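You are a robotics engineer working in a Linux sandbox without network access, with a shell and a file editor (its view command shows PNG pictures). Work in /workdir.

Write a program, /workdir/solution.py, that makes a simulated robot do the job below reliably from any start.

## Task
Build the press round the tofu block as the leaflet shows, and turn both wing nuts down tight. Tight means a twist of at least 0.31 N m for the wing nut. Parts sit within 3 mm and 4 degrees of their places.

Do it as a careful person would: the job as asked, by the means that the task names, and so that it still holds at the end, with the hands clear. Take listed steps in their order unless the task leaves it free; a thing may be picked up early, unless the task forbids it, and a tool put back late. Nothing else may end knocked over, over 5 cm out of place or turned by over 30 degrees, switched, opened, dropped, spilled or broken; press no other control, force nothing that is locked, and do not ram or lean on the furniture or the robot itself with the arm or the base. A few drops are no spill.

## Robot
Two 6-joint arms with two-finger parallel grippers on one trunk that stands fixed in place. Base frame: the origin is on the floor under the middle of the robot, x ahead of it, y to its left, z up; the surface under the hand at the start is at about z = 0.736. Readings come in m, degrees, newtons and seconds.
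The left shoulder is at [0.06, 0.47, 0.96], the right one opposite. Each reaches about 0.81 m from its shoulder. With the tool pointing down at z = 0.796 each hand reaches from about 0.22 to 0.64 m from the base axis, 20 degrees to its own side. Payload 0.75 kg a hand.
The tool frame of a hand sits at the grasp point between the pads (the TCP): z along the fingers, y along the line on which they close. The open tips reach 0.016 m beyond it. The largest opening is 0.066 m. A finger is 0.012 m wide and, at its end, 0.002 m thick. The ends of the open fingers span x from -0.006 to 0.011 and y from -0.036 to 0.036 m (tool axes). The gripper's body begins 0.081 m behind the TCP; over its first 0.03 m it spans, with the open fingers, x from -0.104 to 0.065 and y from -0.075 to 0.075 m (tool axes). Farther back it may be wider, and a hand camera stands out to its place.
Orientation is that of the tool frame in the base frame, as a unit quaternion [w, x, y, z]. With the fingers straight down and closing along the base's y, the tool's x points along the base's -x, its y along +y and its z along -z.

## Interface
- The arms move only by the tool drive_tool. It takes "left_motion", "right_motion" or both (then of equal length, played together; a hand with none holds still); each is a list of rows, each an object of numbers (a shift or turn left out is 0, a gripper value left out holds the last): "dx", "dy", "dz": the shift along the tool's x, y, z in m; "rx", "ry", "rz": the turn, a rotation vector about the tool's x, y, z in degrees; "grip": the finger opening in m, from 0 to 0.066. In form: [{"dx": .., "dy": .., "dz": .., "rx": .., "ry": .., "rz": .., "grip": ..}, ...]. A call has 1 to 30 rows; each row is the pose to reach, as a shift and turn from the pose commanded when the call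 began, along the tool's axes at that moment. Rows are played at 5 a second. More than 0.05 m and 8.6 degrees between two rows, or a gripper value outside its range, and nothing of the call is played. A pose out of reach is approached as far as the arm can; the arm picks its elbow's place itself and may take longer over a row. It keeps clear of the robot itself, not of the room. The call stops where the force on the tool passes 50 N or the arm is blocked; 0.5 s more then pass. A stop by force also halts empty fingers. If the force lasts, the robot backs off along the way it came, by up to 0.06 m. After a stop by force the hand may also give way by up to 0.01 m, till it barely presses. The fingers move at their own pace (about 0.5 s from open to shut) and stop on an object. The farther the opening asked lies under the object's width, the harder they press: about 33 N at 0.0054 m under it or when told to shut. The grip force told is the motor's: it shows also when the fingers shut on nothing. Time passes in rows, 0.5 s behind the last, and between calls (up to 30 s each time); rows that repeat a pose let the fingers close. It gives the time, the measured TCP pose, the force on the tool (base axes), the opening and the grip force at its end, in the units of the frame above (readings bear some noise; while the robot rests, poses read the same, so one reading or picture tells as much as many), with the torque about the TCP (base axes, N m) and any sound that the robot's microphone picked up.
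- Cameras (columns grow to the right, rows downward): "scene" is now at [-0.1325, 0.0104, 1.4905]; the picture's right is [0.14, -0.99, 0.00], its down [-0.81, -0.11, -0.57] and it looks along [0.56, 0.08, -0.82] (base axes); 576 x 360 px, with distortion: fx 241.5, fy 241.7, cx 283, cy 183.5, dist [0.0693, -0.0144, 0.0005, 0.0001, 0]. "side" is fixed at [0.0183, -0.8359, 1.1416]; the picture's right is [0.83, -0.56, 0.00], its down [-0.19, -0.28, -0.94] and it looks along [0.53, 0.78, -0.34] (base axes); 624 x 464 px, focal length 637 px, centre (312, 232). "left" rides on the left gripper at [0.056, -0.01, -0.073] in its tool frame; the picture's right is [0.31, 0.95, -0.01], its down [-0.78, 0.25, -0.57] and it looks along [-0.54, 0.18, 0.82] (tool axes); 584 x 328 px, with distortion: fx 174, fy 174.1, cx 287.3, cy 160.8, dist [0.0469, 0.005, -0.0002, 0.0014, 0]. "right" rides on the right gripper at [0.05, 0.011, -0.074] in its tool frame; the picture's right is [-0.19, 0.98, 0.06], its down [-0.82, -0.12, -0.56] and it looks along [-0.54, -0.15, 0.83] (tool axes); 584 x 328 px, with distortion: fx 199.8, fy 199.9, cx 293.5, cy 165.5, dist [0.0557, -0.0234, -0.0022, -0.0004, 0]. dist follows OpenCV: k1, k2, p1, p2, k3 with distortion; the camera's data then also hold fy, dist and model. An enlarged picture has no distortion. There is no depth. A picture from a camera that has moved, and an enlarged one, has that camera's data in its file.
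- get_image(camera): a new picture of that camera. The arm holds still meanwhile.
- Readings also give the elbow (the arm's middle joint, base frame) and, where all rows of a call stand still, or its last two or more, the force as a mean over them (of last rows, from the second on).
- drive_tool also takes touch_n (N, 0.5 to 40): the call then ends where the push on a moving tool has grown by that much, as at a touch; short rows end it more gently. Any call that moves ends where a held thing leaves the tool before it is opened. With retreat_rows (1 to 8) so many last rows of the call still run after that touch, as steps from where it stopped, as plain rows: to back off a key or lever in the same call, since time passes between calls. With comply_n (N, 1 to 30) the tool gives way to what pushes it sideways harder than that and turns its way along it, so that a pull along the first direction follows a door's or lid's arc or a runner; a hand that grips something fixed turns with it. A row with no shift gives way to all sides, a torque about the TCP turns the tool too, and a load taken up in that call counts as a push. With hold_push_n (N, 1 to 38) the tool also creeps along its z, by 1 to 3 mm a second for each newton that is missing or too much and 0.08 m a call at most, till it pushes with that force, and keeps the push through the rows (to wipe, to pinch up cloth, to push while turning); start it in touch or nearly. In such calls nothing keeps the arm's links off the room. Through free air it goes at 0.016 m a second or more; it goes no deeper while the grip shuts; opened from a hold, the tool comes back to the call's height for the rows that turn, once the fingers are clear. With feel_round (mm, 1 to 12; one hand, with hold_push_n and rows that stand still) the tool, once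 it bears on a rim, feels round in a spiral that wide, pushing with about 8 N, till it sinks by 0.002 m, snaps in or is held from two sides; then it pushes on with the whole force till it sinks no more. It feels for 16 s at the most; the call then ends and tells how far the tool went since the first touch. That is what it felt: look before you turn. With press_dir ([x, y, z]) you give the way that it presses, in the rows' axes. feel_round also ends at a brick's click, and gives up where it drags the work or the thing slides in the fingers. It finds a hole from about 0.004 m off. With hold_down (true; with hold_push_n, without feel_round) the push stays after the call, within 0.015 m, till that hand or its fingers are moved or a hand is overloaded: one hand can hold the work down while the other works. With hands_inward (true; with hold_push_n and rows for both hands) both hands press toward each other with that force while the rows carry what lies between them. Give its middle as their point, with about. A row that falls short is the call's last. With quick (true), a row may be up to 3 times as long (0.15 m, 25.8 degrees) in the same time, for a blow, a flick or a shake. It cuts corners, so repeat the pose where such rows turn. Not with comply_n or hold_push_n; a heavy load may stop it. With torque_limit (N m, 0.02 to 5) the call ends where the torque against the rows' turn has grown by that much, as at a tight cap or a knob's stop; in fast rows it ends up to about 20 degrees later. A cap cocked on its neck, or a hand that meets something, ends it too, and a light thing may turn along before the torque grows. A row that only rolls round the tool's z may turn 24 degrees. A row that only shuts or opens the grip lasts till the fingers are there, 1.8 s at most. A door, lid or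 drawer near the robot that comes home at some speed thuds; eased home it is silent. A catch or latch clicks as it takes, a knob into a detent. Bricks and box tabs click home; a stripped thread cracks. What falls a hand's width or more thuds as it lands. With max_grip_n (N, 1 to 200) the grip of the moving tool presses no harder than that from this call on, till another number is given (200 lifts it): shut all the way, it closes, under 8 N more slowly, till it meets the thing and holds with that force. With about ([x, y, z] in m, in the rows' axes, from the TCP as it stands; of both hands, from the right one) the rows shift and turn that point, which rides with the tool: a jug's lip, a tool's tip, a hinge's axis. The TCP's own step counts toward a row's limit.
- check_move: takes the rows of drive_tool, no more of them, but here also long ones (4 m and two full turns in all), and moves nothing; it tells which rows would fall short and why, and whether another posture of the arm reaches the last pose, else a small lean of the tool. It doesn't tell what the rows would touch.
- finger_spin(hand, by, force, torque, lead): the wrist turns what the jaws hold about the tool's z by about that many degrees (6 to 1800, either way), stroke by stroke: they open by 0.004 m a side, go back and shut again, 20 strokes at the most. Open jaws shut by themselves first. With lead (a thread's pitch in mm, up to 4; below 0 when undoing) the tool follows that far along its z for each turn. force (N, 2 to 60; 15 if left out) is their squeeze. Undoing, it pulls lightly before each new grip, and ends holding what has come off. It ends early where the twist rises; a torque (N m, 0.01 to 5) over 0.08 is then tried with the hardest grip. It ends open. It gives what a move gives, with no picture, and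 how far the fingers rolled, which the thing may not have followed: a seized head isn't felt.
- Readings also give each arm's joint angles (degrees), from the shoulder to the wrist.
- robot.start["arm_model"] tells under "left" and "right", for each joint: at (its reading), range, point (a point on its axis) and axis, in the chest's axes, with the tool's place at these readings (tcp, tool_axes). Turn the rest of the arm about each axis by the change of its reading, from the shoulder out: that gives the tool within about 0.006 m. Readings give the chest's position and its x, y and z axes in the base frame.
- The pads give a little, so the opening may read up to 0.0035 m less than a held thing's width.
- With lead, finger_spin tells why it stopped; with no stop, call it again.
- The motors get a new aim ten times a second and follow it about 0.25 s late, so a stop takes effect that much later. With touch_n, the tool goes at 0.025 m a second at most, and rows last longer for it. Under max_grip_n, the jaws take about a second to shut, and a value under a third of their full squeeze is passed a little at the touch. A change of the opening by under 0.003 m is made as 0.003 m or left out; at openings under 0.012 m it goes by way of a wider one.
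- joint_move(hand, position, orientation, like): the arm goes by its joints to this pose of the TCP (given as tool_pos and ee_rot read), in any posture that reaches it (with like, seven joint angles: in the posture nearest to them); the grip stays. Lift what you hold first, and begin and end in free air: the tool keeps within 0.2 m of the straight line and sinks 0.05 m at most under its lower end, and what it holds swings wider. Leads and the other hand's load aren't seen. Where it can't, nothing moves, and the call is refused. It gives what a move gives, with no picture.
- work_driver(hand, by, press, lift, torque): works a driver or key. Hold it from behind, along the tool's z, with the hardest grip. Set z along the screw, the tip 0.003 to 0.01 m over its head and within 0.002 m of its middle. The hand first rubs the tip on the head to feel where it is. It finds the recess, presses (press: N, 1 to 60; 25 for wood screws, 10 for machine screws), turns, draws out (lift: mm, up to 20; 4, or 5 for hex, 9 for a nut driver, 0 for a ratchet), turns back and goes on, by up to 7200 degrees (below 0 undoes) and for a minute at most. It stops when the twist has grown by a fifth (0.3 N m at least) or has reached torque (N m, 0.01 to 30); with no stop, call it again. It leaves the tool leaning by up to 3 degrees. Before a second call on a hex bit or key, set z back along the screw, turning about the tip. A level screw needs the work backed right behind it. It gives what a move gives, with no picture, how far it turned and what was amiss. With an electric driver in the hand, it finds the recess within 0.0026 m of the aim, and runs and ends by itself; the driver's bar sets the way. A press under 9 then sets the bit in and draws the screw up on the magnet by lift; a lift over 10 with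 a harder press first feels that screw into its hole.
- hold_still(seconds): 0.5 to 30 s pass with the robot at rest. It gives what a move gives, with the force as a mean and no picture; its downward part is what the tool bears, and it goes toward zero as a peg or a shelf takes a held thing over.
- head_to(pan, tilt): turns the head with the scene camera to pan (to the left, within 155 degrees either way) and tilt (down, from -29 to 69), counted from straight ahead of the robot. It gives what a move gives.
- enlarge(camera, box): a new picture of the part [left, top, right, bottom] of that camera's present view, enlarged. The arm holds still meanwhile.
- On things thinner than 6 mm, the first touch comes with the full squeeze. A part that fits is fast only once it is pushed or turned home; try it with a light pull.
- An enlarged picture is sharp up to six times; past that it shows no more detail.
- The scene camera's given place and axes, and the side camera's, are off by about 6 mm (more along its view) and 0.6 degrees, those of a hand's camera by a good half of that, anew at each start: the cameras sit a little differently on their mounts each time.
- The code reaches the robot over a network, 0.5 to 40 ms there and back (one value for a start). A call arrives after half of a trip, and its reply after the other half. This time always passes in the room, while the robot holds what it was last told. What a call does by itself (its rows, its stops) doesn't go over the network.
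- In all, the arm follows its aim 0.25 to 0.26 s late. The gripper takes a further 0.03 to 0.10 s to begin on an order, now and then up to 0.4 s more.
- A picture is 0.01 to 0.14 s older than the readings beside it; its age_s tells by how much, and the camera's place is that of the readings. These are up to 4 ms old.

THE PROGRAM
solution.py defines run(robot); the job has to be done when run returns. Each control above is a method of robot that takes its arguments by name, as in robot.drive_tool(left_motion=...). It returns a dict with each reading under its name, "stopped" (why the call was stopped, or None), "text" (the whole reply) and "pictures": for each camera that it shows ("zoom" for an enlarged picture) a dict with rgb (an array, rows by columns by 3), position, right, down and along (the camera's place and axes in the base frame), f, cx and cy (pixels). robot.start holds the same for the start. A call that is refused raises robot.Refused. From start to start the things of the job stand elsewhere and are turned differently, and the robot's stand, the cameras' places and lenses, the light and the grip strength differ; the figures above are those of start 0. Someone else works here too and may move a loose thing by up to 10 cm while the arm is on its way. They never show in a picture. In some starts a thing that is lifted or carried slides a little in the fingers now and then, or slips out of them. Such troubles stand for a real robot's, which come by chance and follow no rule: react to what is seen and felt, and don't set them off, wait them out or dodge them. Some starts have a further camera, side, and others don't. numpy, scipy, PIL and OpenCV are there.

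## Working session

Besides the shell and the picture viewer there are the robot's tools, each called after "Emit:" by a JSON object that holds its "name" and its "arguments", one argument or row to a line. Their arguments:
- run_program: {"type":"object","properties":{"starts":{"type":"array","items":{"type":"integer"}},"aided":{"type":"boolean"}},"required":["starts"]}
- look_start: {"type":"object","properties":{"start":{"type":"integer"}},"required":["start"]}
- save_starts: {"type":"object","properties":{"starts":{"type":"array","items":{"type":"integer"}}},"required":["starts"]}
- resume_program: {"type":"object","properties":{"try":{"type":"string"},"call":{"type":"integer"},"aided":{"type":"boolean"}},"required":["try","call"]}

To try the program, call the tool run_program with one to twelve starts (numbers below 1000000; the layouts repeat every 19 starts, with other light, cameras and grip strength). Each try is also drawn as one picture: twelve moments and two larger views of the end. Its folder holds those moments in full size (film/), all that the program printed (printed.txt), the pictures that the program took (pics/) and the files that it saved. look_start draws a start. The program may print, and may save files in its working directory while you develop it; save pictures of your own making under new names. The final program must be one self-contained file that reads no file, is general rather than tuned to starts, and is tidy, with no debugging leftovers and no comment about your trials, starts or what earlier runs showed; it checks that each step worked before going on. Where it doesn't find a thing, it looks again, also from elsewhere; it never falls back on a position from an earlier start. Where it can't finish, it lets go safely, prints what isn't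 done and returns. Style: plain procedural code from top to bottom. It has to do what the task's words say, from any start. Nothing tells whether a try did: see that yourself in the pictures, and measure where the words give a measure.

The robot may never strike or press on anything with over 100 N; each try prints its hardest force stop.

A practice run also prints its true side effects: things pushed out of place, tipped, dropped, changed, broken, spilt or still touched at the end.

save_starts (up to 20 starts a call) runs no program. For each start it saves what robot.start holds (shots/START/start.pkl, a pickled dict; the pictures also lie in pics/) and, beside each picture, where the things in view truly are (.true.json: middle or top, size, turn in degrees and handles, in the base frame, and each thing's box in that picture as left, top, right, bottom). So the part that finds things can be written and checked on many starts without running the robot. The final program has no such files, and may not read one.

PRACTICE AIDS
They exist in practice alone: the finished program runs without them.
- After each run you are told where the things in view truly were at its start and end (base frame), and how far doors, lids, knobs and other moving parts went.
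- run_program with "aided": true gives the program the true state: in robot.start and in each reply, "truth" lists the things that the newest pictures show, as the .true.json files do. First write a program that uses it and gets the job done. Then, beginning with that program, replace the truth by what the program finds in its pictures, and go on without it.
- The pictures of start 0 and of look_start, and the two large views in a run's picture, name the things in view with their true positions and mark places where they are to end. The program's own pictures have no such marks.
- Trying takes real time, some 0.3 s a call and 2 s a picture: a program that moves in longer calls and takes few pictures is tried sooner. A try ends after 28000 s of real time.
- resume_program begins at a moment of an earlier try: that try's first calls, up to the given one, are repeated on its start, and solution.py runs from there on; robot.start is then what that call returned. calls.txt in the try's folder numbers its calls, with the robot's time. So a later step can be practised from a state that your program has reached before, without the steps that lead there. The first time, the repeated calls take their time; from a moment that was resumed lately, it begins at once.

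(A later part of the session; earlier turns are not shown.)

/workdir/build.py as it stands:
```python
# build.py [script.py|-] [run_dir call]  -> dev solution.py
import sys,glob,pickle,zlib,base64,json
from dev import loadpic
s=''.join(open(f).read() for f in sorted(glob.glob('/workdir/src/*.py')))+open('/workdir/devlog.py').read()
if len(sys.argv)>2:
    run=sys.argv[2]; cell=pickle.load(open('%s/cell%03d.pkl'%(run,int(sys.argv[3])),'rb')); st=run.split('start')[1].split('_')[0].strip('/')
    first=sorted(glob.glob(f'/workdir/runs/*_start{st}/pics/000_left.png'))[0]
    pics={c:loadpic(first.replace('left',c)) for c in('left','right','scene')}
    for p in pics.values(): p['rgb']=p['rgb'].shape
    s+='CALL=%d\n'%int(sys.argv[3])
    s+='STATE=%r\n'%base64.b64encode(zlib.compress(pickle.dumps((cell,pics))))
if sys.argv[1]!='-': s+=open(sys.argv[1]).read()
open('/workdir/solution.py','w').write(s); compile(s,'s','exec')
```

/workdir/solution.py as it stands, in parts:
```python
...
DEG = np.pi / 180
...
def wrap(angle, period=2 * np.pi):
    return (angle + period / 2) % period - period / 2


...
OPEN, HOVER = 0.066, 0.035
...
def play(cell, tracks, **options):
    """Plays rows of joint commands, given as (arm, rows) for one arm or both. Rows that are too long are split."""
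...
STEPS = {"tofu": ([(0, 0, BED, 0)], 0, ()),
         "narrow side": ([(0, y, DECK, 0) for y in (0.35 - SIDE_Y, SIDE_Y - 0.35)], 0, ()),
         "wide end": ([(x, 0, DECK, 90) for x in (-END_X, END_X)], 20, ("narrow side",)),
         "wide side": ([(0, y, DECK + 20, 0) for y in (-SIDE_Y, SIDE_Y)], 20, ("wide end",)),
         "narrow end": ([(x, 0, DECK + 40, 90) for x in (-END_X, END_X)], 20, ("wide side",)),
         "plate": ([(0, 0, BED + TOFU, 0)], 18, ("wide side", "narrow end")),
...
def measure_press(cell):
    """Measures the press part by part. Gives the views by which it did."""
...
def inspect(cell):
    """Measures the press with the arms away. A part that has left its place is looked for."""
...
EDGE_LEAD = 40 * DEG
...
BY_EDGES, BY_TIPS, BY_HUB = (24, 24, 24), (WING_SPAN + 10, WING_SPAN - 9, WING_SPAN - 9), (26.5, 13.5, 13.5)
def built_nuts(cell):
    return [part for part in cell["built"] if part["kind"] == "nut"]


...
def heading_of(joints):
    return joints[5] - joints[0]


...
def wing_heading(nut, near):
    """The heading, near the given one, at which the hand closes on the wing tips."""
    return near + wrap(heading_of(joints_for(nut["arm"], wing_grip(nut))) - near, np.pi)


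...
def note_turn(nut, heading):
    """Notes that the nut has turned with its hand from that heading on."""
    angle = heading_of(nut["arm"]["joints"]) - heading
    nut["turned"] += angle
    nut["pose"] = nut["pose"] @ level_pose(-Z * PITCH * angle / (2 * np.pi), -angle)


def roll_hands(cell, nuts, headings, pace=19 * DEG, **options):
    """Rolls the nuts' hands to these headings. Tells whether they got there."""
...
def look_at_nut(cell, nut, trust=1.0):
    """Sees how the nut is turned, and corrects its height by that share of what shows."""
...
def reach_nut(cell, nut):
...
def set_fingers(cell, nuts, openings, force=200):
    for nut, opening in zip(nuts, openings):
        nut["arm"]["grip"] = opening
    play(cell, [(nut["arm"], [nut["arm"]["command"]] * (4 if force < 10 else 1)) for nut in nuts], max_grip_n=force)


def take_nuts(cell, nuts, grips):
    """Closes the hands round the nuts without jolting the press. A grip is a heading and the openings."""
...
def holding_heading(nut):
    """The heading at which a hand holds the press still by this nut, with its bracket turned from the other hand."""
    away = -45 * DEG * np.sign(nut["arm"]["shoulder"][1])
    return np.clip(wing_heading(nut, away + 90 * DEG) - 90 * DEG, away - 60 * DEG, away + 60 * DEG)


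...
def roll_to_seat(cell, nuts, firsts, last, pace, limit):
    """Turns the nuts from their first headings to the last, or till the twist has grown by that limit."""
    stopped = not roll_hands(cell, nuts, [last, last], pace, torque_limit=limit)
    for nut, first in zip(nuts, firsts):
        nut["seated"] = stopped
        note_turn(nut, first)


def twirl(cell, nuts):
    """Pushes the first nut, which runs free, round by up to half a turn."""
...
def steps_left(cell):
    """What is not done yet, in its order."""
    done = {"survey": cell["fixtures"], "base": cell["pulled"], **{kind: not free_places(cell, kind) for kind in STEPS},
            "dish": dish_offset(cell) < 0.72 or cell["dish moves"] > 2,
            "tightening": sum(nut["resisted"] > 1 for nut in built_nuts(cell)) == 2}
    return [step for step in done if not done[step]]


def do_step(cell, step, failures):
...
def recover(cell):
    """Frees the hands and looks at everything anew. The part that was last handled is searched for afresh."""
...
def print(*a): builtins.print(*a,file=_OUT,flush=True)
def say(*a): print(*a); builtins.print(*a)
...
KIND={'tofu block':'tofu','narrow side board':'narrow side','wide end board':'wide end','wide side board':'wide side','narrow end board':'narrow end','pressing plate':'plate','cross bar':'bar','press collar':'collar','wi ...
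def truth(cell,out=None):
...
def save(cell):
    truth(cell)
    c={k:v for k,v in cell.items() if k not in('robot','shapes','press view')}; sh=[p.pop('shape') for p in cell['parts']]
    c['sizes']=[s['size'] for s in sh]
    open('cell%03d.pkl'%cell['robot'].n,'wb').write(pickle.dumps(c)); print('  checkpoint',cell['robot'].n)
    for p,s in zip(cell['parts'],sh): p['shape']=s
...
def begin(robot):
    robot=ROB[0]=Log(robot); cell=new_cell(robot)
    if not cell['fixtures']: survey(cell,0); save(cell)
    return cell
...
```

```bash
cd /workdir && cat src/k_build.py
```

```text
# ---------------------------------------------------------------- building the press

# In the leaflet's order: a part's places on the base (x, y, z in mm, and its turn), how far above them it starts to
# engage, and the boards that it has to line up with.
STEPS = {"tofu": ([(0, 0, BED, 0)], 0, ()),
         "narrow side": ([(0, y, DECK, 0) for y in (0.35 - SIDE_Y, SIDE_Y - 0.35)], 0, ()),
         "wide end": ([(x, 0, DECK, 90) for x in (-END_X, END_X)], 20, ("narrow side",)),
         "wide side": ([(0, y, DECK + 20, 0) for y in (-SIDE_Y, SIDE_Y)], 20, ("wide end",)),
         "narrow end": ([(x, 0, DECK + 40, 90) for x in (-END_X, END_X)], 20, ("wide side",)),
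         "plate": ([(0, 0, BED + TOFU, 0)], 18, ("wide side", "narrow end")),
         "bar": ([(0, 0, BED + TOFU + PLATE, 0)], 40, ()),
         "collar": ([(x, 0, BED + TOFU + PLATE + BAR, 0) for x in (-ROD_X, ROD_X)], 22, ()),
         "nut": ([(x, 0, BED + TOFU + PLATE + BAR + COLLAR, 90) for x in (-ROD_X, ROD_X)], 12, ())}
TOLERANCES = {"tofu": 1.8 * MM, "narrow side": 1.3 * MM, "wide end": 2 * MM, "plate": 1.5 * MM}


def free_places(cell, kind):
    return [place for place in STEPS[kind][0] if all(part["place"] != place for part in cell["built"])]


def place_pose(cell, place):
    return cell["base"]["pose"] @ level_pose(np.array(place[:3]) * cell["size"], place[3] * DEG)


def seat_pose(cell, kind, place):
    """Where a part is lowered. This follows the boards that are there; the first boards land clear of the bed."""
    seat = shift(outward(cell, place) * 2.3 * MM * (kind == "narrow side")) @ place_pose(cell, place)
    posts = carry_points(cell["base"]["pose"], np.array(box_corners((-END_X, -SIDE_Y, 0), (END_X, SIDE_Y, 0))[::2])
                         * cell["size"]) * [1, 1, 0] + Z * seat[2, 3]
    rates, moves = [], []
    for board in (part for part in cell["built"] if part["kind"] in STEPS[kind][2]):
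        own = place_pose(cell, board["place"])
        motion = twist(offset_from(board["pose"], own), own[:3, 3])
        for post in posts:
            on_board, on_seat = (abs(carry_points(inverse(pose), post)[1]) < 5 * MM for pose in (own, seat))
            if on_board and (on_seat or kind == "plate"):
                rates.append(np.c_[X, Y, np.cross(Z, post - seat[:3, 3])][:2])
                moves.append((carry_points(motion, post) - post)[:2])
    if rates:
        x, y, yaw = np.linalg.lstsq(np.concatenate(rates), np.concatenate(moves))[0]
        seat = twist(np.r_[x, y, 0, 0, 0, yaw], seat[:3, 3]) @ seat
    return seat


def aims_for(cell, kind):
    """The ways in which a part may be put into a free place, each with a cost."""
    turns = [turn(Z * yaw * DEG) for yaw in range(0, 360, 90 if kind == "collar" else 180)]
    return [dict(place=place, turn=yaw, pose=place_pose(cell, place) @ yaw, hover=approach(cell, kind, place)[0, 2])
            for place in free_places(cell, kind) for yaw in turns]


def outward(cell, place):
    return cell["base"]["pose"][:3, :3] @ unit(np.r_[place[:2], 0])


def approach(cell, kind, place):
    """The shifts from a seat at which a part stops on its way in. The lowest boards come down wide of the tofu."""
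    entry = STEPS[kind][1]
    stops = [(52, 9), (entry + 10, 4)] if place[2] == DECK else [(entry + 18, 0), (entry + 9, 0)]
    return np.array(stops + [(entry + 3, 0)]) @ [Z, outward(cell, place)] * cell["size"]


def lower_into(cell, arm, pose, height):
    """Lowers the load to that height over the pose. Where it catches, it is rubbed round, lifted and tried again.

    A wide end is only tried straight, as rubbing would roll the loose boards under it over.
    """
    goal, ends = pose @ inverse(arm["hold"]), load_ends(arm)
    aim, radius = goal, 0 if arm["held"]["kind"] == "wide end" else 1.2 * MM
    for way in [0 * X] * 3 + [X, -X, Y, -Y, 0 * X] * (radius > 0):
        caught = sink(cell, arm, aim, ends, height + 0.5 * MM)
        if caught < height + 2.5 * MM:
            return True
        steer(cell, arm, goal, ends, 0, radius)
        print('      rub', difference(goal, hand_pose(arm)) / U6)
        if height_over(arm, goal, ends) > caught - 1.5 * MM:
            aim = shift(way * radius) @ goal
            line_up(cell, arm, shift(Z * (caught + 2.5 * MM)) @ aim, ends, 0.8 * MM, False)
    return False


def best_aim(cell, arm, width):
    part = arm["held"]
    aims = aims_for(cell, part["kind"])
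    costs = place_costs(cell, arm, part, aims, inverse(arm["hold"])[None], width)[:, 0]
    if not np.isfinite(costs.min()):
        raise Failed(f"the {part['kind']} sits badly in the fingers")
    if part["kind"] == "nut":
        costs += [0.5 * joints_for(arm, aim["pose"] @ inverse(arm["hold"]))[5] for aim in aims]
    print('   aim', aims[costs.argmin()]['place'], costs.min())
    return aims[costs.argmin()]


def bring_over(cell, arm, aim, stops):
    """Takes the load to one stop over its seat after the other, by sight."""
    for stop in stops:
        check_load(cell, arm)
        seat = seat_pose(cell, arm["held"]["kind"], aim["place"]) @ aim["turn"]
        line_up(cell, arm, shift(stop) @ seat @ inverse(arm["hold"]), load_ends(arm),
                0.7 * MM + 0.15 * length(stop - stops[-1]))
    return seat


def press_view(cell):
    return scene_view(cell, carry_points(cell["base"]["pose"], 1.1 * cell["base"]["shape"]["corners"]))


def check_seat(cell, arm, part):
    """Checks that the part sits down in its place. Where the hand's camera doubts that, the head's one decides."""
    seen = look(cell, arm, part, np.r_[[1.5 * MM] * 3, 2 * DEG, DEG, DEG], part["pose"][:3, :3])
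    seat = turned_like(place_pose(cell, part["place"]), part["pose"])
    offset = difference(seat, part["pose"])
    print('   PLACED', part["kind"], offset / U6)
    if seen and carry_points(part["pose"], part_ends(part))[:, 2].max() < seat[2, 3] + 3 * MM and length(offset[:3]) < 0.015:
        part["pose"] = twist(offset * [1, 1, 0, 0, 0, 1], seat[:3, 3]) @ seat
        return
    park(cell)
    doubted, part["pose"] = part["pose"], seat
    if not refit(cell, [press_view(cell)], [part], MM, DEG) or part["match"] < 0.85 or astray(cell, part) > 2.5 * MM:
        part["pose"] = doubted
        raise Failed(f"the {part['kind']} does not sit down in its place")


def settle(cell, arm, place):
    """Slides the load, which rests on its seat, exactly into its place and lets go."""
    part = arm["held"]
    if part["kind"] in TOLERANCES and see_load(cell, arm):
        goal = turned_like(place_pose(cell, place), part["pose"]) @ inverse(arm["hold"])
        if abs(level_misses(arm, goal, load_ends(arm))).max() > 3.5 * MM:
            step_to(cell, arm, goal, load_ends(arm), False)
        centre(cell, arm, goal, load_ends(arm), 0.45 * TOLERANCES[part["kind"]], 1)
    let_go(cell, arm, 0.055)
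    part["place"] = place
    check_seat(cell, arm, part)


def seat_part(cell, arm, aim, seat):
    """Lowers the load into the seat, draws it to the true place once it has engaged, and sets it down there.

    What the rods guide is let go just before it touches, so that it doesn't drag the plate along.
    """
    kind = arm["held"]["kind"]
    if STEPS[kind][2]:
        if not lower_into(cell, arm, seat, 5.5 * MM):
            return False
        seat = place_pose(cell, aim["place"]) @ aim["turn"]
        centre(cell, arm, seat @ inverse(arm["hold"]), load_ends(arm), 1.2 * MM, 0.5)
    if not lower_into(cell, arm, seat, 2 * MM * (kind in ("bar", "collar"))):
        return False
    settle(cell, arm, aim["place"])
    return True


def put_in(cell, arm, grip):
    part = arm["held"]
    aim = best_aim(cell, arm, grip["width"])
    stops = approach(cell, part["kind"], aim["place"])
    travel(cell, arm, joints_for(arm, shift(stops[0]) @ aim["pose"] @ inverse(arm["hold"])))
    for _ in range(3 if part["kind"] == "nut" else 2):
        seat = bring_over(cell, arm, aim, stops[1:])
        if start_nut(cell, arm, aim) if part["kind"] == "nut" else seat_part(cell, arm, aim, seat):
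            cell["built"].append(part)
            return
    raise Failed(f"the {part['kind']} does not go into its place")


def astray(cell, part, ends=1.0):
    """How far a built part is from its place, at that share of the way from its middle to its farther end."""
    seat, points = turned_like(place_pose(cell, part["place"]), part["pose"]), ends * part_ends(part)
    return np.linalg.norm(carry_points(part["pose"], points) - carry_points(seat, points), axis=1).max()


def unbuild(cell, part):
    """Counts the part and all that rests on it as not built. Tells whether that can be, which a nut on top forbids."""
    later = list(STEPS)[list(STEPS).index(part["kind"]) + 1:]
    on_top = [other for other in cell["built"] if other["kind"] in later
              and (part["kind"] != "collar" or other["place"][0] == part["place"][0])]
    free = all(other["kind"] != "nut" for other in on_top)
    cell["built"] = [other for other in cell["built"] if not (free and among(other, on_top + [part]))]
    return free


def measure_press(cell):
    """Measures the press part by part. Gives the views by which it did."""
    views, press = [press_view(cell)], press_parts(cell)
    if not refit_press(cell, views):
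        raise Failed("the press is not where it was")
    freedoms = [sliding(part, 0.7 * MM, 0.6 * DEG) for part in press if not covered(cell, part)]
    freedoms.append(freedom(frame_parts(cell), cell["base"]["pose"][:3, 3], [0.7 * MM, 0.7 * MM, 0, 0, 0, 0.3 * DEG]))
    fit(views, press, freedoms, loose_parts(cell))
    return views


def inspect(cell):
    """Measures the press with the arms away. A part that has left its place is looked for."""
    park(cell)
    views = measure_press(cell)
    for part in [part for part in cell["built"][::-1] if part["match"] < 0.8 and part["seen"] > 40
                 and not covered(cell, part)]:
        faint = part["match"] < 0.5 and part["kind"] != "nut"
        print('  DOUBT', part['kind'], part['match'], part['seen'])
        if not refit(cell, views, [part], 2 * MM, 1.5 * DEG) and faint and unbuild(cell, part):
            forget_part(cell, part)
            raise Failed(f"the {part['kind']} has left its place")


def best_grip(cell, part, which):
    """The best plan for taking the part where it is by a grip with that property."""
    grips, plans = grips_on(cell, part), []
    for arm in cell["arms"]:
        options = pick_options(cell, arm, part, subset(grips, grips[which]))
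        plans += [dict(cost=cost, arm=arm, grip=subset(options, 0)) for cost in options["cost"][:1]]
    return cheapest(plans)


def straighten(cell):
    """Measures the press, and sets right the lowest parts for as long as nothing holds them in their places.

    If the tofu has shifted under the upper boards, these are taken off again, once.
    """
    for lap in range(4):
        inspect(cell)
        print('  INSPECT', *['%s %.2f %s' % (p['kind'][::7], p['match'], (offset_from(p['pose'], place_pose(cell, p['place'])) / U6)[[0, 1, 5]]) for p in cell['built']])
        if 5 < len(cell["built"]) < 10 and astray(cell, cell["built"][0]) > 2.9 * MM and not cell["rebuilt"]:
            cell.update(rebuilt=True, built=cell["built"][:5])
            clear_press(cell)
        count = len(cell["built"])
        movable = cell["built"][:3 if count < 5 else int(count == 5)] + cell["built"][9:] * (count == 10)
        strays = [part for part in movable if astray(cell, part) > TOLERANCES[part["kind"]] * (1 + 0.2 * lap)]
        plan = best_grip(cell, strays[0], "placing") if strays else dict(cost=np.inf)
        if not np.isfinite(plan["cost"]):
            return
        print('ADJUST', strays[0]['kind'], '%.1f' % plan['cost'], plan['arm']['side'], gd(plan['grip']))
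        take_hold(cell, plan["arm"], strays[0], plan["grip"], grip_force(strays[0]))
        settle(cell, plan["arm"], strays[0]["place"])


def clear_press(cell):
    """Takes off whatever lies on the press without being in a place, from the top down."""
    for part in sorted(loose_parts(cell), key=lambda part: -centre_of(part)[2]):
        if centre_of(part)[2] > TABLE + DECK * MM and gaps(part["shape"], [part["pose"]], press_parts(cell))[0] < 0.025:
            plan = best_grip(cell, part, "balanced")
            if not np.isfinite(plan["cost"]):
                raise Failed(f"the {part['kind']} can't be taken off the press")
            print('CLEAR', part['kind'], '%.1f' % plan['cost'], plan['arm']['side'], gd(plan['grip']))
            pick_up(cell, plan["arm"], part, plan["grip"])
            put_away(cell, plan["arm"], part["pose"])


def build_in(cell, kind):
    clear_press(cell)
    straighten(cell)
    park(cell)
    cell["press view"] = press_view(cell)
    for _ in range(7):
        aims = aims_for(cell, kind)
        plan = cheapest(plan_transfer(cell, part, aims) for part in loose_parts(cell) if part["kind"] == kind)
        if not np.isfinite(plan["cost"]):
            raise Failed(f"no {kind} is found where a hand can take it")
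        print('PLAN', plan['part']['kind'], '%.1f' % plan['cost'], plan['arm']['side'], gd(plan['grip']) if 'grip' in plan else 'DRAG', (plan['slide'], difference(plan['part']['pose'], plan['spot']) / U6) if 'spot' in plan else '')
        if "drag" in plan:
            drag(cell, plan)
        elif "spot" in plan:
            stage(cell, plan)
        elif fallen(plan["part"]):
            stage(cell, dict(plan, spot=plan["part"]["pose"], slide=False))
        else:
            pick_up(cell, plan["arm"], plan["part"], plan["grip"])
            put_in(cell, plan["arm"], plan["grip"])
            return
    raise Failed(f"the {kind} could not be brought within reach")
```

```bash
cd /workdir && export PYTHONPATH=$PYTHONPATH:/workdir && cat > x4.py <<'E'
T0=time.time(); LAST=[None]; _enl=enlarged
def H(cell):
    T=cell['robot'].get_image(camera='scene')['truth']; z=lambda t:(t['foot_top_z'][0]+t['foot_top_z'][1]+t['centre'][2])/3*1e3
    for c in ('left','right'):
        if sum(t['name']=='wing nut' for t in T)<2: T=T+cell['robot'].get_image(camera=c)['truth']
    s=cell['size']*1e3; b=[t for t in T if t['name']=='press base'][0]; z0=z(b)-69*s
    for n in built_nuts(cell):
        t=[t for t in T if t['name']=='wing nut' and (t['centre'][1]>b['centre'][1])==(n['arm']['side']=='left')]
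        if t: n.setdefault('h0',[]).append(z(t[0])-z0-137.9*s+1.25*n['turned']/(2*np.pi))
def h(n): return np.mean(n['h0'])-1.25*n['turned']/(2*np.pi)
def light_release(cell,nuts):
    set_fingers(cell,nuts,[OPEN,OPEN])
    if np.ptp([heading_of(arm["joints"]) for arm in cell["arms"]])>30*DEG: roll_hands(cell,nuts,[0,0])
    for nut in nuts: look_at_nut(cell,nut,0.4)
def stroke(cell,nuts,v):
    nuts.sort(key=lambda n:-h(n)); hd=[wing_heading(n,-12*DEG) for n in nuts]
    if v=='D':
        touch=wing_heading(nuts[0],EDGE_LEAD)-EDGE_LEAD
        take_nuts(cell,nuts[:1],[(touch-22*DEG,BY_EDGES)]); roll_to_seat(cell,nuts[:1],[touch],108*DEG,10*DEG,0.3); used=nuts[:1]
    elif v=='C' or np.ptp(hd)>40*DEG:
        take_nuts(cell,nuts,[(hd[0],BY_TIPS),(holding_heading(nuts[1]),BY_HUB)]); roll_to_seat(cell,nuts[:1],hd,90*DEG,7*DEG,0.16); used=nuts
    else:
        take_nuts(cell,nuts,[(hd[0],BY_TIPS),(hd[1],BY_TIPS)]); used=nuts
        d=np.eye(6)[1]*DEG*{'E':-0.8,'F':0.6}.get(v,0)
        if d.any(): play(cell,[(n['arm'],[n['arm']['command']+d]*2) for n in nuts])
        roll_to_seat(cell,nuts,hd,90*DEG,(19 if v=='B' else 7)*DEG,0.22 if v=='B' else 0.16)
        if d.any() and not nuts[0]['seated']: play(cell,[(n['arm'],[n['arm']['command']-d]*2) for n in nuts])
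    R=cell['robot'].last; tw='%.2f,%.2f'%tuple(-a['twist'] for a in cell['arms'])
    light_release(cell,used)
    return nuts[0]['seated'],tw
def undo(cell,nuts,goal):
    for _ in range(10):
        nuts.sort(key=lambda n:n['aim']-n['turned']); nut,other=nuts; rest=nut['turned']-nut['aim']
        if rest<14*DEG: return
        touch=wing_heading(nut,-EDGE_LEAD+10*DEG)+EDGE_LEAD
        take_nuts(cell,nuts,[(touch+15*DEG,BY_EDGES),(holding_heading(other),BY_HUB)])
        roll_hands(cell,[nut],[max(touch-rest,-112*DEG)],8*DEG); note_turn(nut,touch); light_release(cell,nuts)
def run(robot):
    import traceback
    global straighten,covered,frame_parts
    for k in ('narrow side','wide end','wide side','narrow end'): del STEPS[k]
    STEPS['plate']=(STEPS['plate'][0],0,()); straighten=inspect; covered=lambda c,p:False; frame_parts=lambda c:[]
    for k in ('narrow side board','wide end board','wide side board','narrow end board'): del KIND[k]
    res=[]
    try:
        cell=begin(robot); bad=0
        while steps_left(cell)[0] not in('dish','tightening'):
            try: do_step(cell,steps_left(cell)[0],0); save(cell)
            except Failed as e:
                print('Trouble',e); bad+=1; recover(cell)
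                if bad>3: raise
        inspect(cell); nuts=built_nuts(cell); save(cell)
        for nut in nuts: reach_nut(cell,nut)
        H(cell)
        while max(h(n) for n in nuts)>1.0:
            nuts.sort(key=lambda n:-h(n)); twirl(cell,nuts); H(cell)
        rng=np.random.default_rng(int(cell['size']*1e9)); order=list(rng.permutation(list('ABCDEF')))*4
        for v in order:
            if time.time()-T0>4200: break
            out=[]; stops=0
            while stops<2 and np.mean([h(n) for n in nuts])>-0.9 and len(out)<9:
                s,tw=stroke(cell,nuts,v); stops+=s and np.mean([h(n) for n in nuts])<0.35
                out.append('%.2f/%.2f%s'%(*[h(n) for n in built_nuts(cell)],'!'+tw if s else ''))
            print('CYCLE',v,*out); res.append(v+'%.1f'%np.mean([h(n) for n in nuts])); truth(cell)
            back=(0.25+0.6*rng.random()-np.mean([h(n) for n in nuts]))/1.25*2*np.pi
            nuts.sort(key=lambda n:-h(n)); off=wrap(wing_heading(nuts[1],0)-wing_heading(nuts[0],0),np.pi)
            off+=np.pi*round(((h(nuts[0])-h(nuts[1]))/1.25*2*np.pi-off)/np.pi)
            nuts[0]['aim']=nuts[0]['turned']-back+off/2; nuts[1]['aim']=nuts[1]['turned']-back-off/2
            undo(cell,nuts,0); measure_press(cell); H(cell)
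    except Exception as e: print(traceback.format_exc()); say('EXC',repr(e)[:100])
    say('real %.0f'%(time.time()-T0),*res)
E
python build.py x4.py && python lint.py solution.py
```

```text
UNDEFINED STATE in new_cell
UNUSED LAST
UNUSED _enl
unused local run {'straighten', 'covered', 'frame_parts'}
shadows run {'straighten', 'covered', 'frame_parts'}
unused local stroke {'R'}
unused local undo {'goal'}
```

Emit:
{"name": "run_program", "arguments": {
  "starts": [1,39,58,77,96,134,153,133,23,62],
  "aided": true
}}

```text
start 1: the program ran to its end; ended at 3313 s after 2692 calls; force stops 0; side effects: the hand isn't clear of tp nut; tp nut was turned back after it was tightened; picture: runs/037_start1/film.png
truly, at the start (base frame, m): press base middle [0.482, -0.063, 0.823], turned -101.0 degrees; tofu block middle [0.67, -0.082, 0.774], turned 102.0 degrees; narrow side board middle [0.451, 0.187, 0.759], turned -87.0 degrees; narrow side board middle [0.527, 0.252, 0.759], turned -100.0 degrees; wide end board middle [0.526, -0.24, 0.77], turned 2.0 degrees; wide end board middle [0.466, -0.296, 0.77], turned -13.0 degrees; wide side board middle [0.583, 0.189, 0.77], turned -97.0 degrees; wide side board middle [0.638, 0.149, 0.77], turned -90.0 degrees; narrow end board middle [0.516, -0.34, 0.759], turned 10.0 degrees; narrow end board middle [0.614, -0.387, 0.759], turned -6.0 degrees; pressing plate middle [0.646, -0.292, 0.766], turned -105.0 degrees; cross bar middle [0.721, 0.155, 0.758], turned -95.0 degrees; press collar middle [0.642, 0.281, 0.753], turned -95.0 degrees; press collar middle [0.728, 0.327, 0.753], turned -49.0 degrees; wing nut middle [0.702, -0.362, 0.759], turned -64.0 degrees; wing nut middle [0.614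, -0.439, 0.759], turned -96.0 degrees
truly, at the end (base frame, m): press base middle [0.358, -0.035, 0.823], turned -94.0 degrees; tofu block middle [0.359, -0.031, 0.798], turned 86.0 degrees; narrow side board middle [0.451, 0.187, 0.759], turned -87.0 degrees; narrow side board middle [0.527, 0.252, 0.759], turned -100.0 degrees; wide end board middle [0.526, -0.24, 0.77], turned 2.0 degrees; wide end board middle [0.466, -0.296, 0.77], turned -13.0 degrees; wide side board middle [0.583, 0.189, 0.77], turned -97.0 degrees; wide side board middle [0.638, 0.149, 0.77], turned -90.0 degrees; narrow end board middle [0.516, -0.34, 0.759], turned 10.0 degrees; narrow end board middle [0.614, -0.387, 0.759], turned -6.0 degrees; pressing plate middle [0.363, -0.01, 0.838], turned -95.0 degrees; cross bar middle [0.359, -0.033, 0.866], turned -95.0 degrees; press collar middle [0.351, -0.145, 0.881], turned -57.0 degrees; press collar middle [0.367, 0.076, 0.881], turned -51.0 degrees; wing nut middle [0.366, 0.076, 0.897], turned -129.0 degrees; wing nut middle [0.351, -0.146, 0.897], turned -136.0 degrees
real 4395 C-0.6 F-1.5 A-1.5 D-1.1 E-1.5 B-0.3 C-0.9 F-0.9 A-0.9 D-1.2

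start 39: the program ran to its end; ended at 3122 s after 2559 calls; force stops 0; side effects: the hand isn't clear of tp nut; tp nut was turned back after it was tightened; picture: runs/037_start39/film.png
truly, at the start (base frame, m): press base middle [0.482, -0.063, 0.823], turned -101.0 degrees; tofu block middle [0.67, -0.082, 0.774], turned 102.0 degrees; narrow side board middle [0.451, 0.187, 0.759], turned -87.0 degrees; narrow side board middle [0.527, 0.252, 0.759], turned -100.0 degrees; wide end board middle [0.526, -0.24, 0.77], turned 2.0 degrees; wide end board middle [0.466, -0.296, 0.77], turned -13.0 degrees; wide side board middle [0.583, 0.189, 0.77], turned -97.0 degrees; wide side board middle [0.638, 0.149, 0.77], turned -90.0 degrees; narrow end board middle [0.516, -0.34, 0.759], turned 10.0 degrees; narrow end board middle [0.614, -0.387, 0.759], turned -6.0 degrees; pressing plate middle [0.646, -0.292, 0.766], turned -105.0 degrees; cross bar middle [0.721, 0.155, 0.758], turned -95.0 degrees; press collar middle [0.642, 0.281, 0.753], turned -95.0 degrees; press collar middle [0.728, 0.327, 0.753], turned -49.0 degrees; wing nut middle [0.702, -0.362, 0.759], turned -64.0 degrees; wing nut middle [0.614, -0.439, 0.759], turned -96.0 degrees
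truly, at the end (base frame, m): press base middle [0.34, -0.033, 0.823], turned -89.0 degrees; tofu block middle [0.339, -0.026, 0.798], turned 91.0 degrees; narrow side board middle [0.451, 0.187, 0.759], turned -87.0 degrees; narrow side board middle [0.527, 0.252, 0.759], turned -100.0 degrees; wide end board middle [0.526, -0.24, 0.77], turned 2.0 degrees; wide end board middle [0.466, -0.296, 0.77], turned -13.0 degrees; wide side board middle [0.581, 0.187, 0.77], turned -96.0 degrees; wide side board middle [0.638, 0.149, 0.77], turned -90.0 degrees; narrow end board middle [0.516, -0.34, 0.759], turned 10.0 degrees; narrow end board middle [0.614, -0.387, 0.759], turned -6.0 degrees; pressing plate middle [0.339, -0.001, 0.838], turned -89.0 degrees; cross bar middle [0.341, -0.031, 0.866], turned -89.0 degrees; press collar middle [0.342, -0.143, 0.881], turned -59.0 degrees; press collar middle [0.338, 0.08, 0.881], turned 14.0 degrees; wing nut middle [0.338, 0.079, 0.897], turned -117.0 degrees; wing nut middle [0.342, -0.144, 0.897], turned -120.0 degrees
real 4451 A-1.5 D-1.1 F-1.5 B-1.5 E-1.5 C-1.2 A-0.9 D-1.1 F-0.9

start 58: the program ran to its end; ended at 1768 s after 1453 calls; force stops 0; side effects: the hand isn't clear of tp bar; picture: runs/037_start58/film.png
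truly, at the start (base frame, m): press base middle [0.482, -0.063, 0.823], turned -101.0 degrees; tofu block middle [0.67, -0.082, 0.774], turned 102.0 degrees; narrow side board middle [0.451, 0.187, 0.759], turned -87.0 degrees; narrow side board middle [0.527, 0.252, 0.759], turned -100.0 degrees; wide end board middle [0.526, -0.24, 0.77], turned 2.0 degrees; wide end board middle [0.466, -0.296, 0.77], turned -13.0 degrees; wide side board middle [0.583, 0.189, 0.77], turned -97.0 degrees; wide side board middle [0.638, 0.149, 0.77], turned -90.0 degrees; narrow end board middle [0.516, -0.34, 0.759], turned 10.0 degrees; narrow end board middle [0.614, -0.387, 0.759], turned -6.0 degrees; pressing plate middle [0.646, -0.292, 0.766], turned -105.0 degrees; cross bar middle [0.721, 0.155, 0.758], turned -95.0 degrees; press collar middle [0.642, 0.281, 0.753], turned -95.0 degrees; press collar middle [0.728, 0.327, 0.753], turned -49.0 degrees; wing nut middle [0.702, -0.362, 0.759], turned -64.0 degrees; wing nut middle [0.614, -0.439, 0.759], turned -96.0 degrees
truly, at the end (base frame, m): press base middle [0.369, -0.045, 0.823], turned -78.0 degrees; tofu block middle [0.37, -0.044, 0.798], turned 102.0 degrees; narrow side board middle [0.451, 0.187, 0.759], turned -87.0 degrees; narrow side board middle [0.527, 0.252, 0.759], turned -100.0 degrees; wide end board middle [0.526, -0.24, 0.77], turned 2.0 degrees; wide end board middle [0.466, -0.296, 0.77], turned -13.0 degrees; wide side board middle [0.583, 0.189, 0.77], turned -97.0 degrees; wide side board middle [0.638, 0.149, 0.77], turned -90.0 degrees; narrow end board middle [0.516, -0.34, 0.759], turned 10.0 degrees; narrow end board middle [0.614, -0.387, 0.759], turned -6.0 degrees; pressing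 plate middle [0.369, -0.045, 0.838], turned -78.0 degrees; cross bar middle [0.367, -0.043, 0.866], turned -78.0 degrees; press collar middle [0.391, -0.153, 0.881], turned -60.0 degrees; press collar middle [0.347, 0.065, 0.881], turned 11.0 degrees; wing nut middle [0.346, 0.064, 0.897], turned -27.0 degrees; wing nut middle [0.391, -0.154, 0.897], turned -30.0 degrees
EXC Failed('a nut is not seen on its rod')
real 1960 C0.4 E0.3 F0.3 B0.3 D-0.3

start 77: the program ran to its end; ended at 1283 s after 940 calls; force stops 0; side effects: the hand isn't clear of tp bar; picture: runs/037_start77/film.png
truly, at the start (base frame, m): press base middle [0.482, -0.063, 0.823], turned -101.0 degrees; tofu block middle [0.67, -0.082, 0.774], turned 102.0 degrees; narrow side board middle [0.451, 0.187, 0.759], turned -87.0 degrees; narrow side board middle [0.527, 0.252, 0.759], turned -100.0 degrees; wide end board middle [0.526, -0.24, 0.77], turned 2.0 degrees; wide end board middle [0.466, -0.296, 0.77], turned -13.0 degrees; wide side board middle [0.583, 0.189, 0.77], turned -97.0 degrees; wide side board middle [0.638, 0.149, 0.77], turned -90.0 degrees; narrow end board middle [0.516, -0.34, 0.759], turned 10.0 degrees; narrow end board middle [0.614, -0.387, 0.759], turned -6.0 degrees; pressing plate middle [0.646, -0.292, 0.766], turned -105.0 degrees; cross bar middle [0.721, 0.155, 0.758], turned -95.0 degrees; press collar middle [0.642, 0.281, 0.753], turned -95.0 degrees; press collar middle [0.728, 0.327, 0.753], turned -49.0 degrees; wing nut middle [0.702, -0.362, 0.759], turned -64.0 degrees; wing nut middle [0.614, -0.439, 0.759], turned -96.0 degrees
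truly, at the end (base frame, m): press base middle [0.384, -0.037, 0.823], turned -64.0 degrees; tofu block middle [0.383, -0.036, 0.798], turned 116.0 degrees; narrow side board middle [0.451, 0.187, 0.759], turned -87.0 degrees; narrow side board middle [0.527, 0.252, 0.759], turned -100.0 degrees; wide end board middle [0.526, -0.24, 0.77], turned 2.0 degrees; wide end board middle [0.466, -0.296, 0.77], turned -13.0 degrees; wide side board middle [0.583, 0.189, 0.77], turned -97.0 degrees; wide side board middle [0.638, 0.149, 0.77], turned -90.0 degrees; narrow end board middle [0.516, -0.34, 0.759], turned 10.0 degrees; narrow end board middle [0.614, -0.387, 0.759], turned -6.0 degrees; pressing plate middle [0.384, -0.035, 0.838], turned -64.0 degrees; cross bar middle [0.385, -0.036, 0.866], turned -64.0 degrees; press collar middle [0.432, -0.136, 0.881], turned -99.0 degrees; press collar middle [0.335, 0.063, 0.881], turned -113.0 degrees; wing nut middle [0.335, 0.063, 0.897], turned 29.0 degrees; wing nut middle [0.432, -0.137, 0.897], turned 43.0 degrees
EXC Failed('a nut is not seen on its rod')
real 1371 C-0.4

start 96: the program ran to its end; ended at 1311 s after 934 calls; force stops 0; side effects: the hand isn't clear of tp nut; picture: runs/037_start96/film.png
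truly, at the start (base frame, m): press base middle [0.482, -0.063, 0.823], turned -101.0 degrees; tofu block middle [0.67, -0.082, 0.774], turned 102.0 degrees; narrow side board middle [0.451, 0.187, 0.759], turned -87.0 degrees; narrow side board middle [0.527, 0.252, 0.759], turned -100.0 degrees; wide end board middle [0.526, -0.24, 0.77], turned 2.0 degrees; wide end board middle [0.466, -0.296, 0.77], turned -13.0 degrees; wide side board middle [0.583, 0.189, 0.77], turned -97.0 degrees; wide side board middle [0.638, 0.149, 0.77], turned -90.0 degrees; narrow end board middle [0.516, -0.34, 0.759], turned 10.0 degrees; narrow end board middle [0.614, -0.387, 0.759], turned -6.0 degrees; pressing plate middle [0.646, -0.292, 0.766], turned -105.0 degrees; cross bar middle [0.721, 0.155, 0.758], turned -95.0 degrees; press collar middle [0.642, 0.281, 0.753], turned -95.0 degrees; press collar middle [0.728, 0.327, 0.753], turned -49.0 degrees; wing nut middle [0.702, -0.362, 0.759], turned -64.0 degrees; wing nut middle [0.614, -0.439, 0.759], turned -96.0 degrees
truly, at the end (base frame, m): press base middle [0.336, -0.044, 0.823], turned -73.0 degrees; tofu block middle [0.336, -0.044, 0.798], turned 107.0 degrees; narrow side board middle [0.451, 0.187, 0.759], turned -87.0 degrees; narrow side board middle [0.527, 0.252, 0.759], turned -100.0 degrees; wide end board middle [0.526, -0.24, 0.77], turned 2.0 degrees; wide end board middle [0.466, -0.296, 0.77], turned -13.0 degrees; wide side board middle [0.583, 0.189, 0.77], turned -97.0 degrees; wide side board middle [0.638, 0.149, 0.77], turned -90.0 degrees; narrow end board middle [0.516, -0.34, 0.759], turned 10.0 degrees; narrow end board middle [0.614, -0.387, 0.759], turned -6.0 degrees; pressing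 plate middle [0.34, -0.042, 0.838], turned -72.0 degrees; cross bar middle [0.336, -0.043, 0.866], turned -72.0 degrees; press collar middle [0.37, -0.15, 0.881], turned -45.0 degrees; press collar middle [0.303, 0.062, 0.881], turned -12.0 degrees; wing nut middle [0.304, 0.062, 0.897], turned -146.0 degrees; wing nut middle [0.369, -0.151, 0.897], turned -164.0 degrees
EXC Failed('a nut is not seen on its rod')
real 1401 E-0.9

start 134: the program ran to its end; ended at 3287 s after 2612 calls; force stops 0; side effects: the hand isn't clear of tp nut; tp nut was turned back after it was tightened; picture: runs/037_start134/film.png
truly, at the start (base frame, m): press base middle [0.482, -0.063, 0.823], turned -101.0 degrees; tofu block middle [0.67, -0.082, 0.774], turned 102.0 degrees; narrow side board middle [0.451, 0.187, 0.759], turned -87.0 degrees; narrow side board middle [0.527, 0.252, 0.759], turned -100.0 degrees; wide end board middle [0.526, -0.24, 0.77], turned 2.0 degrees; wide end board middle [0.466, -0.296, 0.77], turned -13.0 degrees; wide side board middle [0.583, 0.189, 0.77], turned -97.0 degrees; wide side board middle [0.638, 0.149, 0.77], turned -90.0 degrees; narrow end board middle [0.516, -0.34, 0.759], turned 10.0 degrees; narrow end board middle [0.614, -0.387, 0.759], turned -6.0 degrees; pressing plate middle [0.646, -0.292, 0.766], turned -105.0 degrees; cross bar middle [0.721, 0.155, 0.758], turned -95.0 degrees; press collar middle [0.642, 0.281, 0.753], turned -95.0 degrees; press collar middle [0.728, 0.327, 0.753], turned -49.0 degrees; wing nut middle [0.702, -0.362, 0.759], turned -64.0 degrees; wing nut middle [0.614, -0.439, 0.759], turned -96.0 degrees
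truly, at the end (base frame, m): press base middle [0.362, -0.019, 0.823], turned -83.0 degrees; tofu block middle [0.36, -0.013, 0.798], turned 98.0 degrees; narrow side board middle [0.451, 0.187, 0.759], turned -87.0 degrees; narrow side board middle [0.527, 0.252, 0.759], turned -100.0 degrees; wide end board middle [0.526, -0.24, 0.77], turned 2.0 degrees; wide end board middle [0.466, -0.296, 0.77], turned -13.0 degrees; wide side board middle [0.583, 0.189, 0.77], turned -97.0 degrees; wide side board middle [0.638, 0.149, 0.77], turned -90.0 degrees; narrow end board middle [0.516, -0.34, 0.759], turned 10.0 degrees; narrow end board middle [0.614, -0.387, 0.759], turned -6.0 degrees; pressing plate middle [0.36, 0.005, 0.838], turned -83.0 degrees; cross bar middle [0.362, -0.017, 0.866], turned -83.0 degrees; press collar middle [0.375, -0.129, 0.881], turned -52.0 degrees; press collar middle [0.349, 0.092, 0.881], turned -127.0 degrees; wing nut middle [0.349, 0.092, 0.898], turned 101.0 degrees; wing nut middle [0.375, -0.13, 0.898], turned -78.0 degrees
real 4208 C-0.9 F-0.9 A-0.9 D-1.2 B-0.9 E-1.0 C-1.0 F-1.0 A-1.3

start 153: the program ran to its end; ended at 216 s after 104 calls; force stops 0; side effects: none; picture: runs/037_start153/film.png
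truly, at the start (base frame, m): press base middle [0.482, -0.063, 0.823], turned -101.0 degrees; tofu block middle [0.67, -0.082, 0.774], turned 102.0 degrees; narrow side board middle [0.451, 0.187, 0.759], turned -87.0 degrees; narrow side board middle [0.527, 0.252, 0.759], turned -100.0 degrees; wide end board middle [0.526, -0.24, 0.77], turned 2.0 degrees; wide end board middle [0.466, -0.296, 0.77], turned -13.0 degrees; wide side board middle [0.583, 0.189, 0.77], turned -97.0 degrees; wide side board middle [0.638, 0.149, 0.77], turned -90.0 degrees; narrow end board middle [0.516, -0.34, 0.759], turned 10.0 degrees; narrow end board middle [0.614, -0.387, 0.759], turned -6.0 degrees; pressing plate middle [0.646, -0.292, 0.766], turned -105.0 degrees; cross bar middle [0.721, 0.155, 0.758], turned -95.0 degrees; press collar middle [0.642, 0.281, 0.753], turned -95.0 degrees; press collar middle [0.728, 0.327, 0.753], turned -49.0 degrees; wing nut middle [0.702, -0.362, 0.759], turned -64.0 degrees; wing nut middle [0.614, -0.439, 0.759], turned -96.0 degrees
truly, at the end (base frame, m): press base middle [0.339, -0.031, 0.823], turned -90.0 degrees; tofu block middle [0.522, -0.131, 0.774], turned 85.0 degrees; narrow side board middle [0.451, 0.187, 0.759], turned -87.0 degrees; narrow side board middle [0.527, 0.252, 0.759], turned -100.0 degrees; wide end board middle [0.526, -0.24, 0.77], turned 2.0 degrees; wide end board middle [0.466, -0.296, 0.77], turned -13.0 degrees; wide side board middle [0.583, 0.189, 0.77], turned -97.0 degrees; wide side board middle [0.638, 0.149, 0.77], turned -90.0 degrees; narrow end board middle [0.516, -0.34, 0.759], turned 10.0 degrees; narrow end board middle [0.614, -0.387, 0.759], turned -6.0 degrees; pressing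 plate middle [0.646, -0.292, 0.766], turned -105.0 degrees; cross bar middle [0.721, 0.155, 0.758], turned -95.0 degrees; press collar middle [0.642, 0.281, 0.753], turned -95.0 degrees; press collar middle [0.728, 0.327, 0.753], turned -49.0 degrees; wing nut middle [0.702, -0.362, 0.759], turned -64.0 degrees; wing nut middle [0.614, -0.439, 0.759], turned -96.0 degrees
EXC Failed('stopped in row 5 (right hand): the held thing left the tool; the commanded pose is now the m
real 339

start 133: the program ran to its end; ended at 3247 s after 2591 calls; force stops 0; side effects: the hand isn't clear of tp bar; tp nut was turned back after it was tightened; picture: runs/037_start133/film.png
truly, at the start (base frame, m): press base middle [0.459, -0.061, 0.808], turned -88.0 degrees; tofu block middle [0.627, -0.06, 0.761], turned 99.0 degrees; narrow side board middle [0.411, 0.181, 0.747], turned -97.0 degrees; narrow side board middle [0.48, 0.214, 0.747], turned -110.0 degrees; wide end board middle [0.433, -0.247, 0.757], turned 7.0 degrees; wide end board middle [0.39, -0.29, 0.757], turned -25.0 degrees; wide side board middle [0.57, 0.168, 0.757], turned -94.0 degrees; wide side board middle [0.616, 0.169, 0.757], turned -90.0 degrees; narrow end board middle [0.426, -0.342, 0.747], turned 5.0 degrees; narrow end board middle [0.474, -0.399, 0.747], turned -6.0 degrees; pressing plate middle [0.624, -0.236, 0.754], turned -63.0 degrees; cross bar middle [0.69, 0.232, 0.746], turned -107.0 degrees; press collar middle [0.517, 0.362, 0.742], turned -59.0 degrees; press collar middle [0.544, 0.313, 0.742], turned -84.0 degrees; wing nut middle [0.487, -0.465, 0.747], turned -88.0 degrees; wing nut middle [0.627, -0.422, 0.747], turned -55.0 degrees
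truly, at the end (base frame, m): press base middle [0.376, -0.03, 0.808], turned -81.0 degrees; tofu block middle [0.374, -0.02, 0.784], turned 99.0 degrees; narrow side board middle [0.41, 0.194, 0.747], turned -100.0 degrees; narrow side board middle [0.48, 0.214, 0.747], turned -110.0 degrees; wide end board middle [0.433, -0.247, 0.757], turned 7.0 degrees; wide end board middle [0.39, -0.29, 0.757], turned -25.0 degrees; wide side board middle [0.57, 0.168, 0.757], turned -94.0 degrees; wide side board middle [0.616, 0.169, 0.757], turned -90.0 degrees; narrow end board middle [0.426, -0.342, 0.747], turned 5.0 degrees; narrow end board middle [0.474, -0.399, 0.747], turned -6.0 degrees; pressing plate middle [0.37, 0.008, 0.822], turned -80.0 degrees; cross bar middle [0.377, -0.029, 0.849], turned -81.0 degrees; press collar middle [0.393, -0.135, 0.863], turned 44.0 degrees; press collar middle [0.359, 0.075, 0.864], turned -127.0 degrees; wing nut middle [0.393, -0.135, 0.879], turned 149.0 degrees; wing nut middle [0.358, 0.075, 0.879], turned 139.0 degrees
real 4451 D-0.9 C-1.0 A-1.0 E-1.0 B-1.0 F-1.0 D-1.0 C-1.1 A-1.1 E-1.1 B-1.1

start 23: the program ran to its end; ended at 1705 s after 1310 calls; force stops 0; side effects: the hand isn't clear of tp bar; picture: runs/037_start23/film.png
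truly, at the start (base frame, m): press base middle [0.491, -0.061, 0.813], turned -93.0 degrees; tofu block middle [0.642, -0.031, 0.765], turned 88.0 degrees; narrow side board middle [0.466, 0.24, 0.751], turned -112.0 degrees; narrow side board middle [0.513, 0.211, 0.751], turned -95.0 degrees; wide end board middle [0.564, -0.236, 0.761], turned 4.0 degrees; wide end board middle [0.568, -0.28, 0.761], turned 6.0 degrees; wide side board middle [0.568, 0.262, 0.761], turned -84.0 degrees; wide side board middle [0.631, 0.193, 0.761], turned -78.0 degrees; narrow end board middle [0.552, -0.323, 0.751], turned -2.0 degrees; narrow end board middle [0.489, -0.382, 0.751], turned -48.0 degrees; pressing plate middle [0.738, -0.262, 0.758], turned -89.0 degrees; cross bar middle [0.687, 0.246, 0.75], turned -89.0 degrees; press collar middle [0.643, 0.396, 0.745], turned -65.0 degrees; press collar middle [0.485, 0.42, 0.745], turned -80.0 degrees; wing nut middle [0.57, -0.41, 0.751], turned -38.0 degrees; wing nut middle [0.671, -0.285, 0.751], turned -39.0 degrees
truly, at the end (base frame, m): press base middle [0.32, -0.032, 0.813], turned -76.0 degrees; tofu block middle [0.32, -0.032, 0.789], turned 104.0 degrees; narrow side board middle [0.466, 0.24, 0.751], turned -112.0 degrees; narrow side board middle [0.513, 0.211, 0.751], turned -95.0 degrees; wide end board middle [0.564, -0.236, 0.761], turned 4.0 degrees; wide end board middle [0.568, -0.28, 0.761], turned 6.0 degrees; wide side board middle [0.568, 0.262, 0.761], turned -84.0 degrees; wide side board middle [0.631, 0.193, 0.761], turned -78.0 degrees; narrow end board middle [0.552, -0.323, 0.751], turned -2.0 degrees; narrow end board middle [0.489, -0.382, 0.751], turned -48.0 degrees; pressing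 plate middle [0.32, -0.033, 0.828], turned -76.0 degrees; cross bar middle [0.321, -0.031, 0.855], turned -76.0 degrees; press collar middle [0.346, -0.137, 0.87], turned -51.0 degrees; press collar middle [0.294, 0.073, 0.87], turned 41.0 degrees; wing nut middle [0.346, -0.138, 0.885], turned -50.0 degrees; wing nut middle [0.294, 0.073, 0.885], turned -52.0 degrees
EXC Failed('a nut is not seen on its rod')
real 1924 A0.1 F0.1 E0.1 B-0.1 D-0.4

start 62: the program ran to its end; ended at 1396 s after 979 calls; force stops 0; side effects: the hand isn't clear of tp nut; picture: runs/037_start62/film.png
truly, at the start (base frame, m): press base middle [0.457, -0.027, 0.807], turned -102.0 degrees; tofu block middle [0.629, -0.053, 0.761], turned 79.0 degrees; narrow side board middle [0.449, 0.251, 0.748], turned -90.0 degrees; narrow side board middle [0.5, 0.235, 0.748], turned -97.0 degrees; wide end board middle [0.418, -0.238, 0.758], turned 8.0 degrees; wide end board middle [0.562, -0.209, 0.758], turned 35.0 degrees; wide side board middle [0.564, 0.235, 0.758], turned -93.0 degrees; wide side board middle [0.617, 0.265, 0.758], turned -96.0 degrees; narrow end board middle [0.62, -0.274, 0.748], turned 52.0 degrees; narrow end board middle [0.435, -0.308, 0.748], turned -41.0 degrees; pressing plate middle [0.719, -0.206, 0.755], turned -66.0 degrees; cross bar middle [0.676, 0.197, 0.747], turned -92.0 degrees; press collar middle [0.629, 0.376, 0.742], turned -103.0 degrees; press collar middle [0.526, 0.378, 0.742], turned -56.0 degrees; wing nut middle [0.55, -0.43, 0.748], turned -32.0 degrees; wing nut middle [0.764, -0.367, 0.748], turned -60.0 degrees
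truly, at the end (base frame, m): press base middle [0.367, -0.027, 0.807], turned -101.0 degrees; tofu block middle [0.367, -0.027, 0.784], turned 79.0 degrees; narrow side board middle [0.449, 0.251, 0.748], turned -90.0 degrees; narrow side board middle [0.5, 0.235, 0.748], turned -97.0 degrees; wide end board middle [0.418, -0.238, 0.758], turned 8.0 degrees; wide end board middle [0.562, -0.209, 0.758], turned 35.0 degrees; wide side board middle [0.564, 0.235, 0.758], turned -93.0 degrees; wide side board middle [0.617, 0.265, 0.758], turned -96.0 degrees; narrow end board middle [0.606, -0.285, 0.748], turned 63.0 degrees; narrow end board middle [0.435, -0.308, 0.748], turned -41.0 degrees; pressing plate middle [0.366, -0.027, 0.821], turned -101.0 degrees; cross bar middle [0.366, -0.027, 0.848], turned -101.0 degrees; press collar middle [0.347, -0.129, 0.862], turned -88.0 degrees; press collar middle [0.386, 0.076, 0.862], turned -119.0 degrees; wing nut middle [0.347, -0.13, 0.877], turned 117.0 degrees; wing nut middle [0.386, 0.075, 0.877], turned 110.0 degrees
EXC Failed('a nut is not seen on its rod')
real 1404
```

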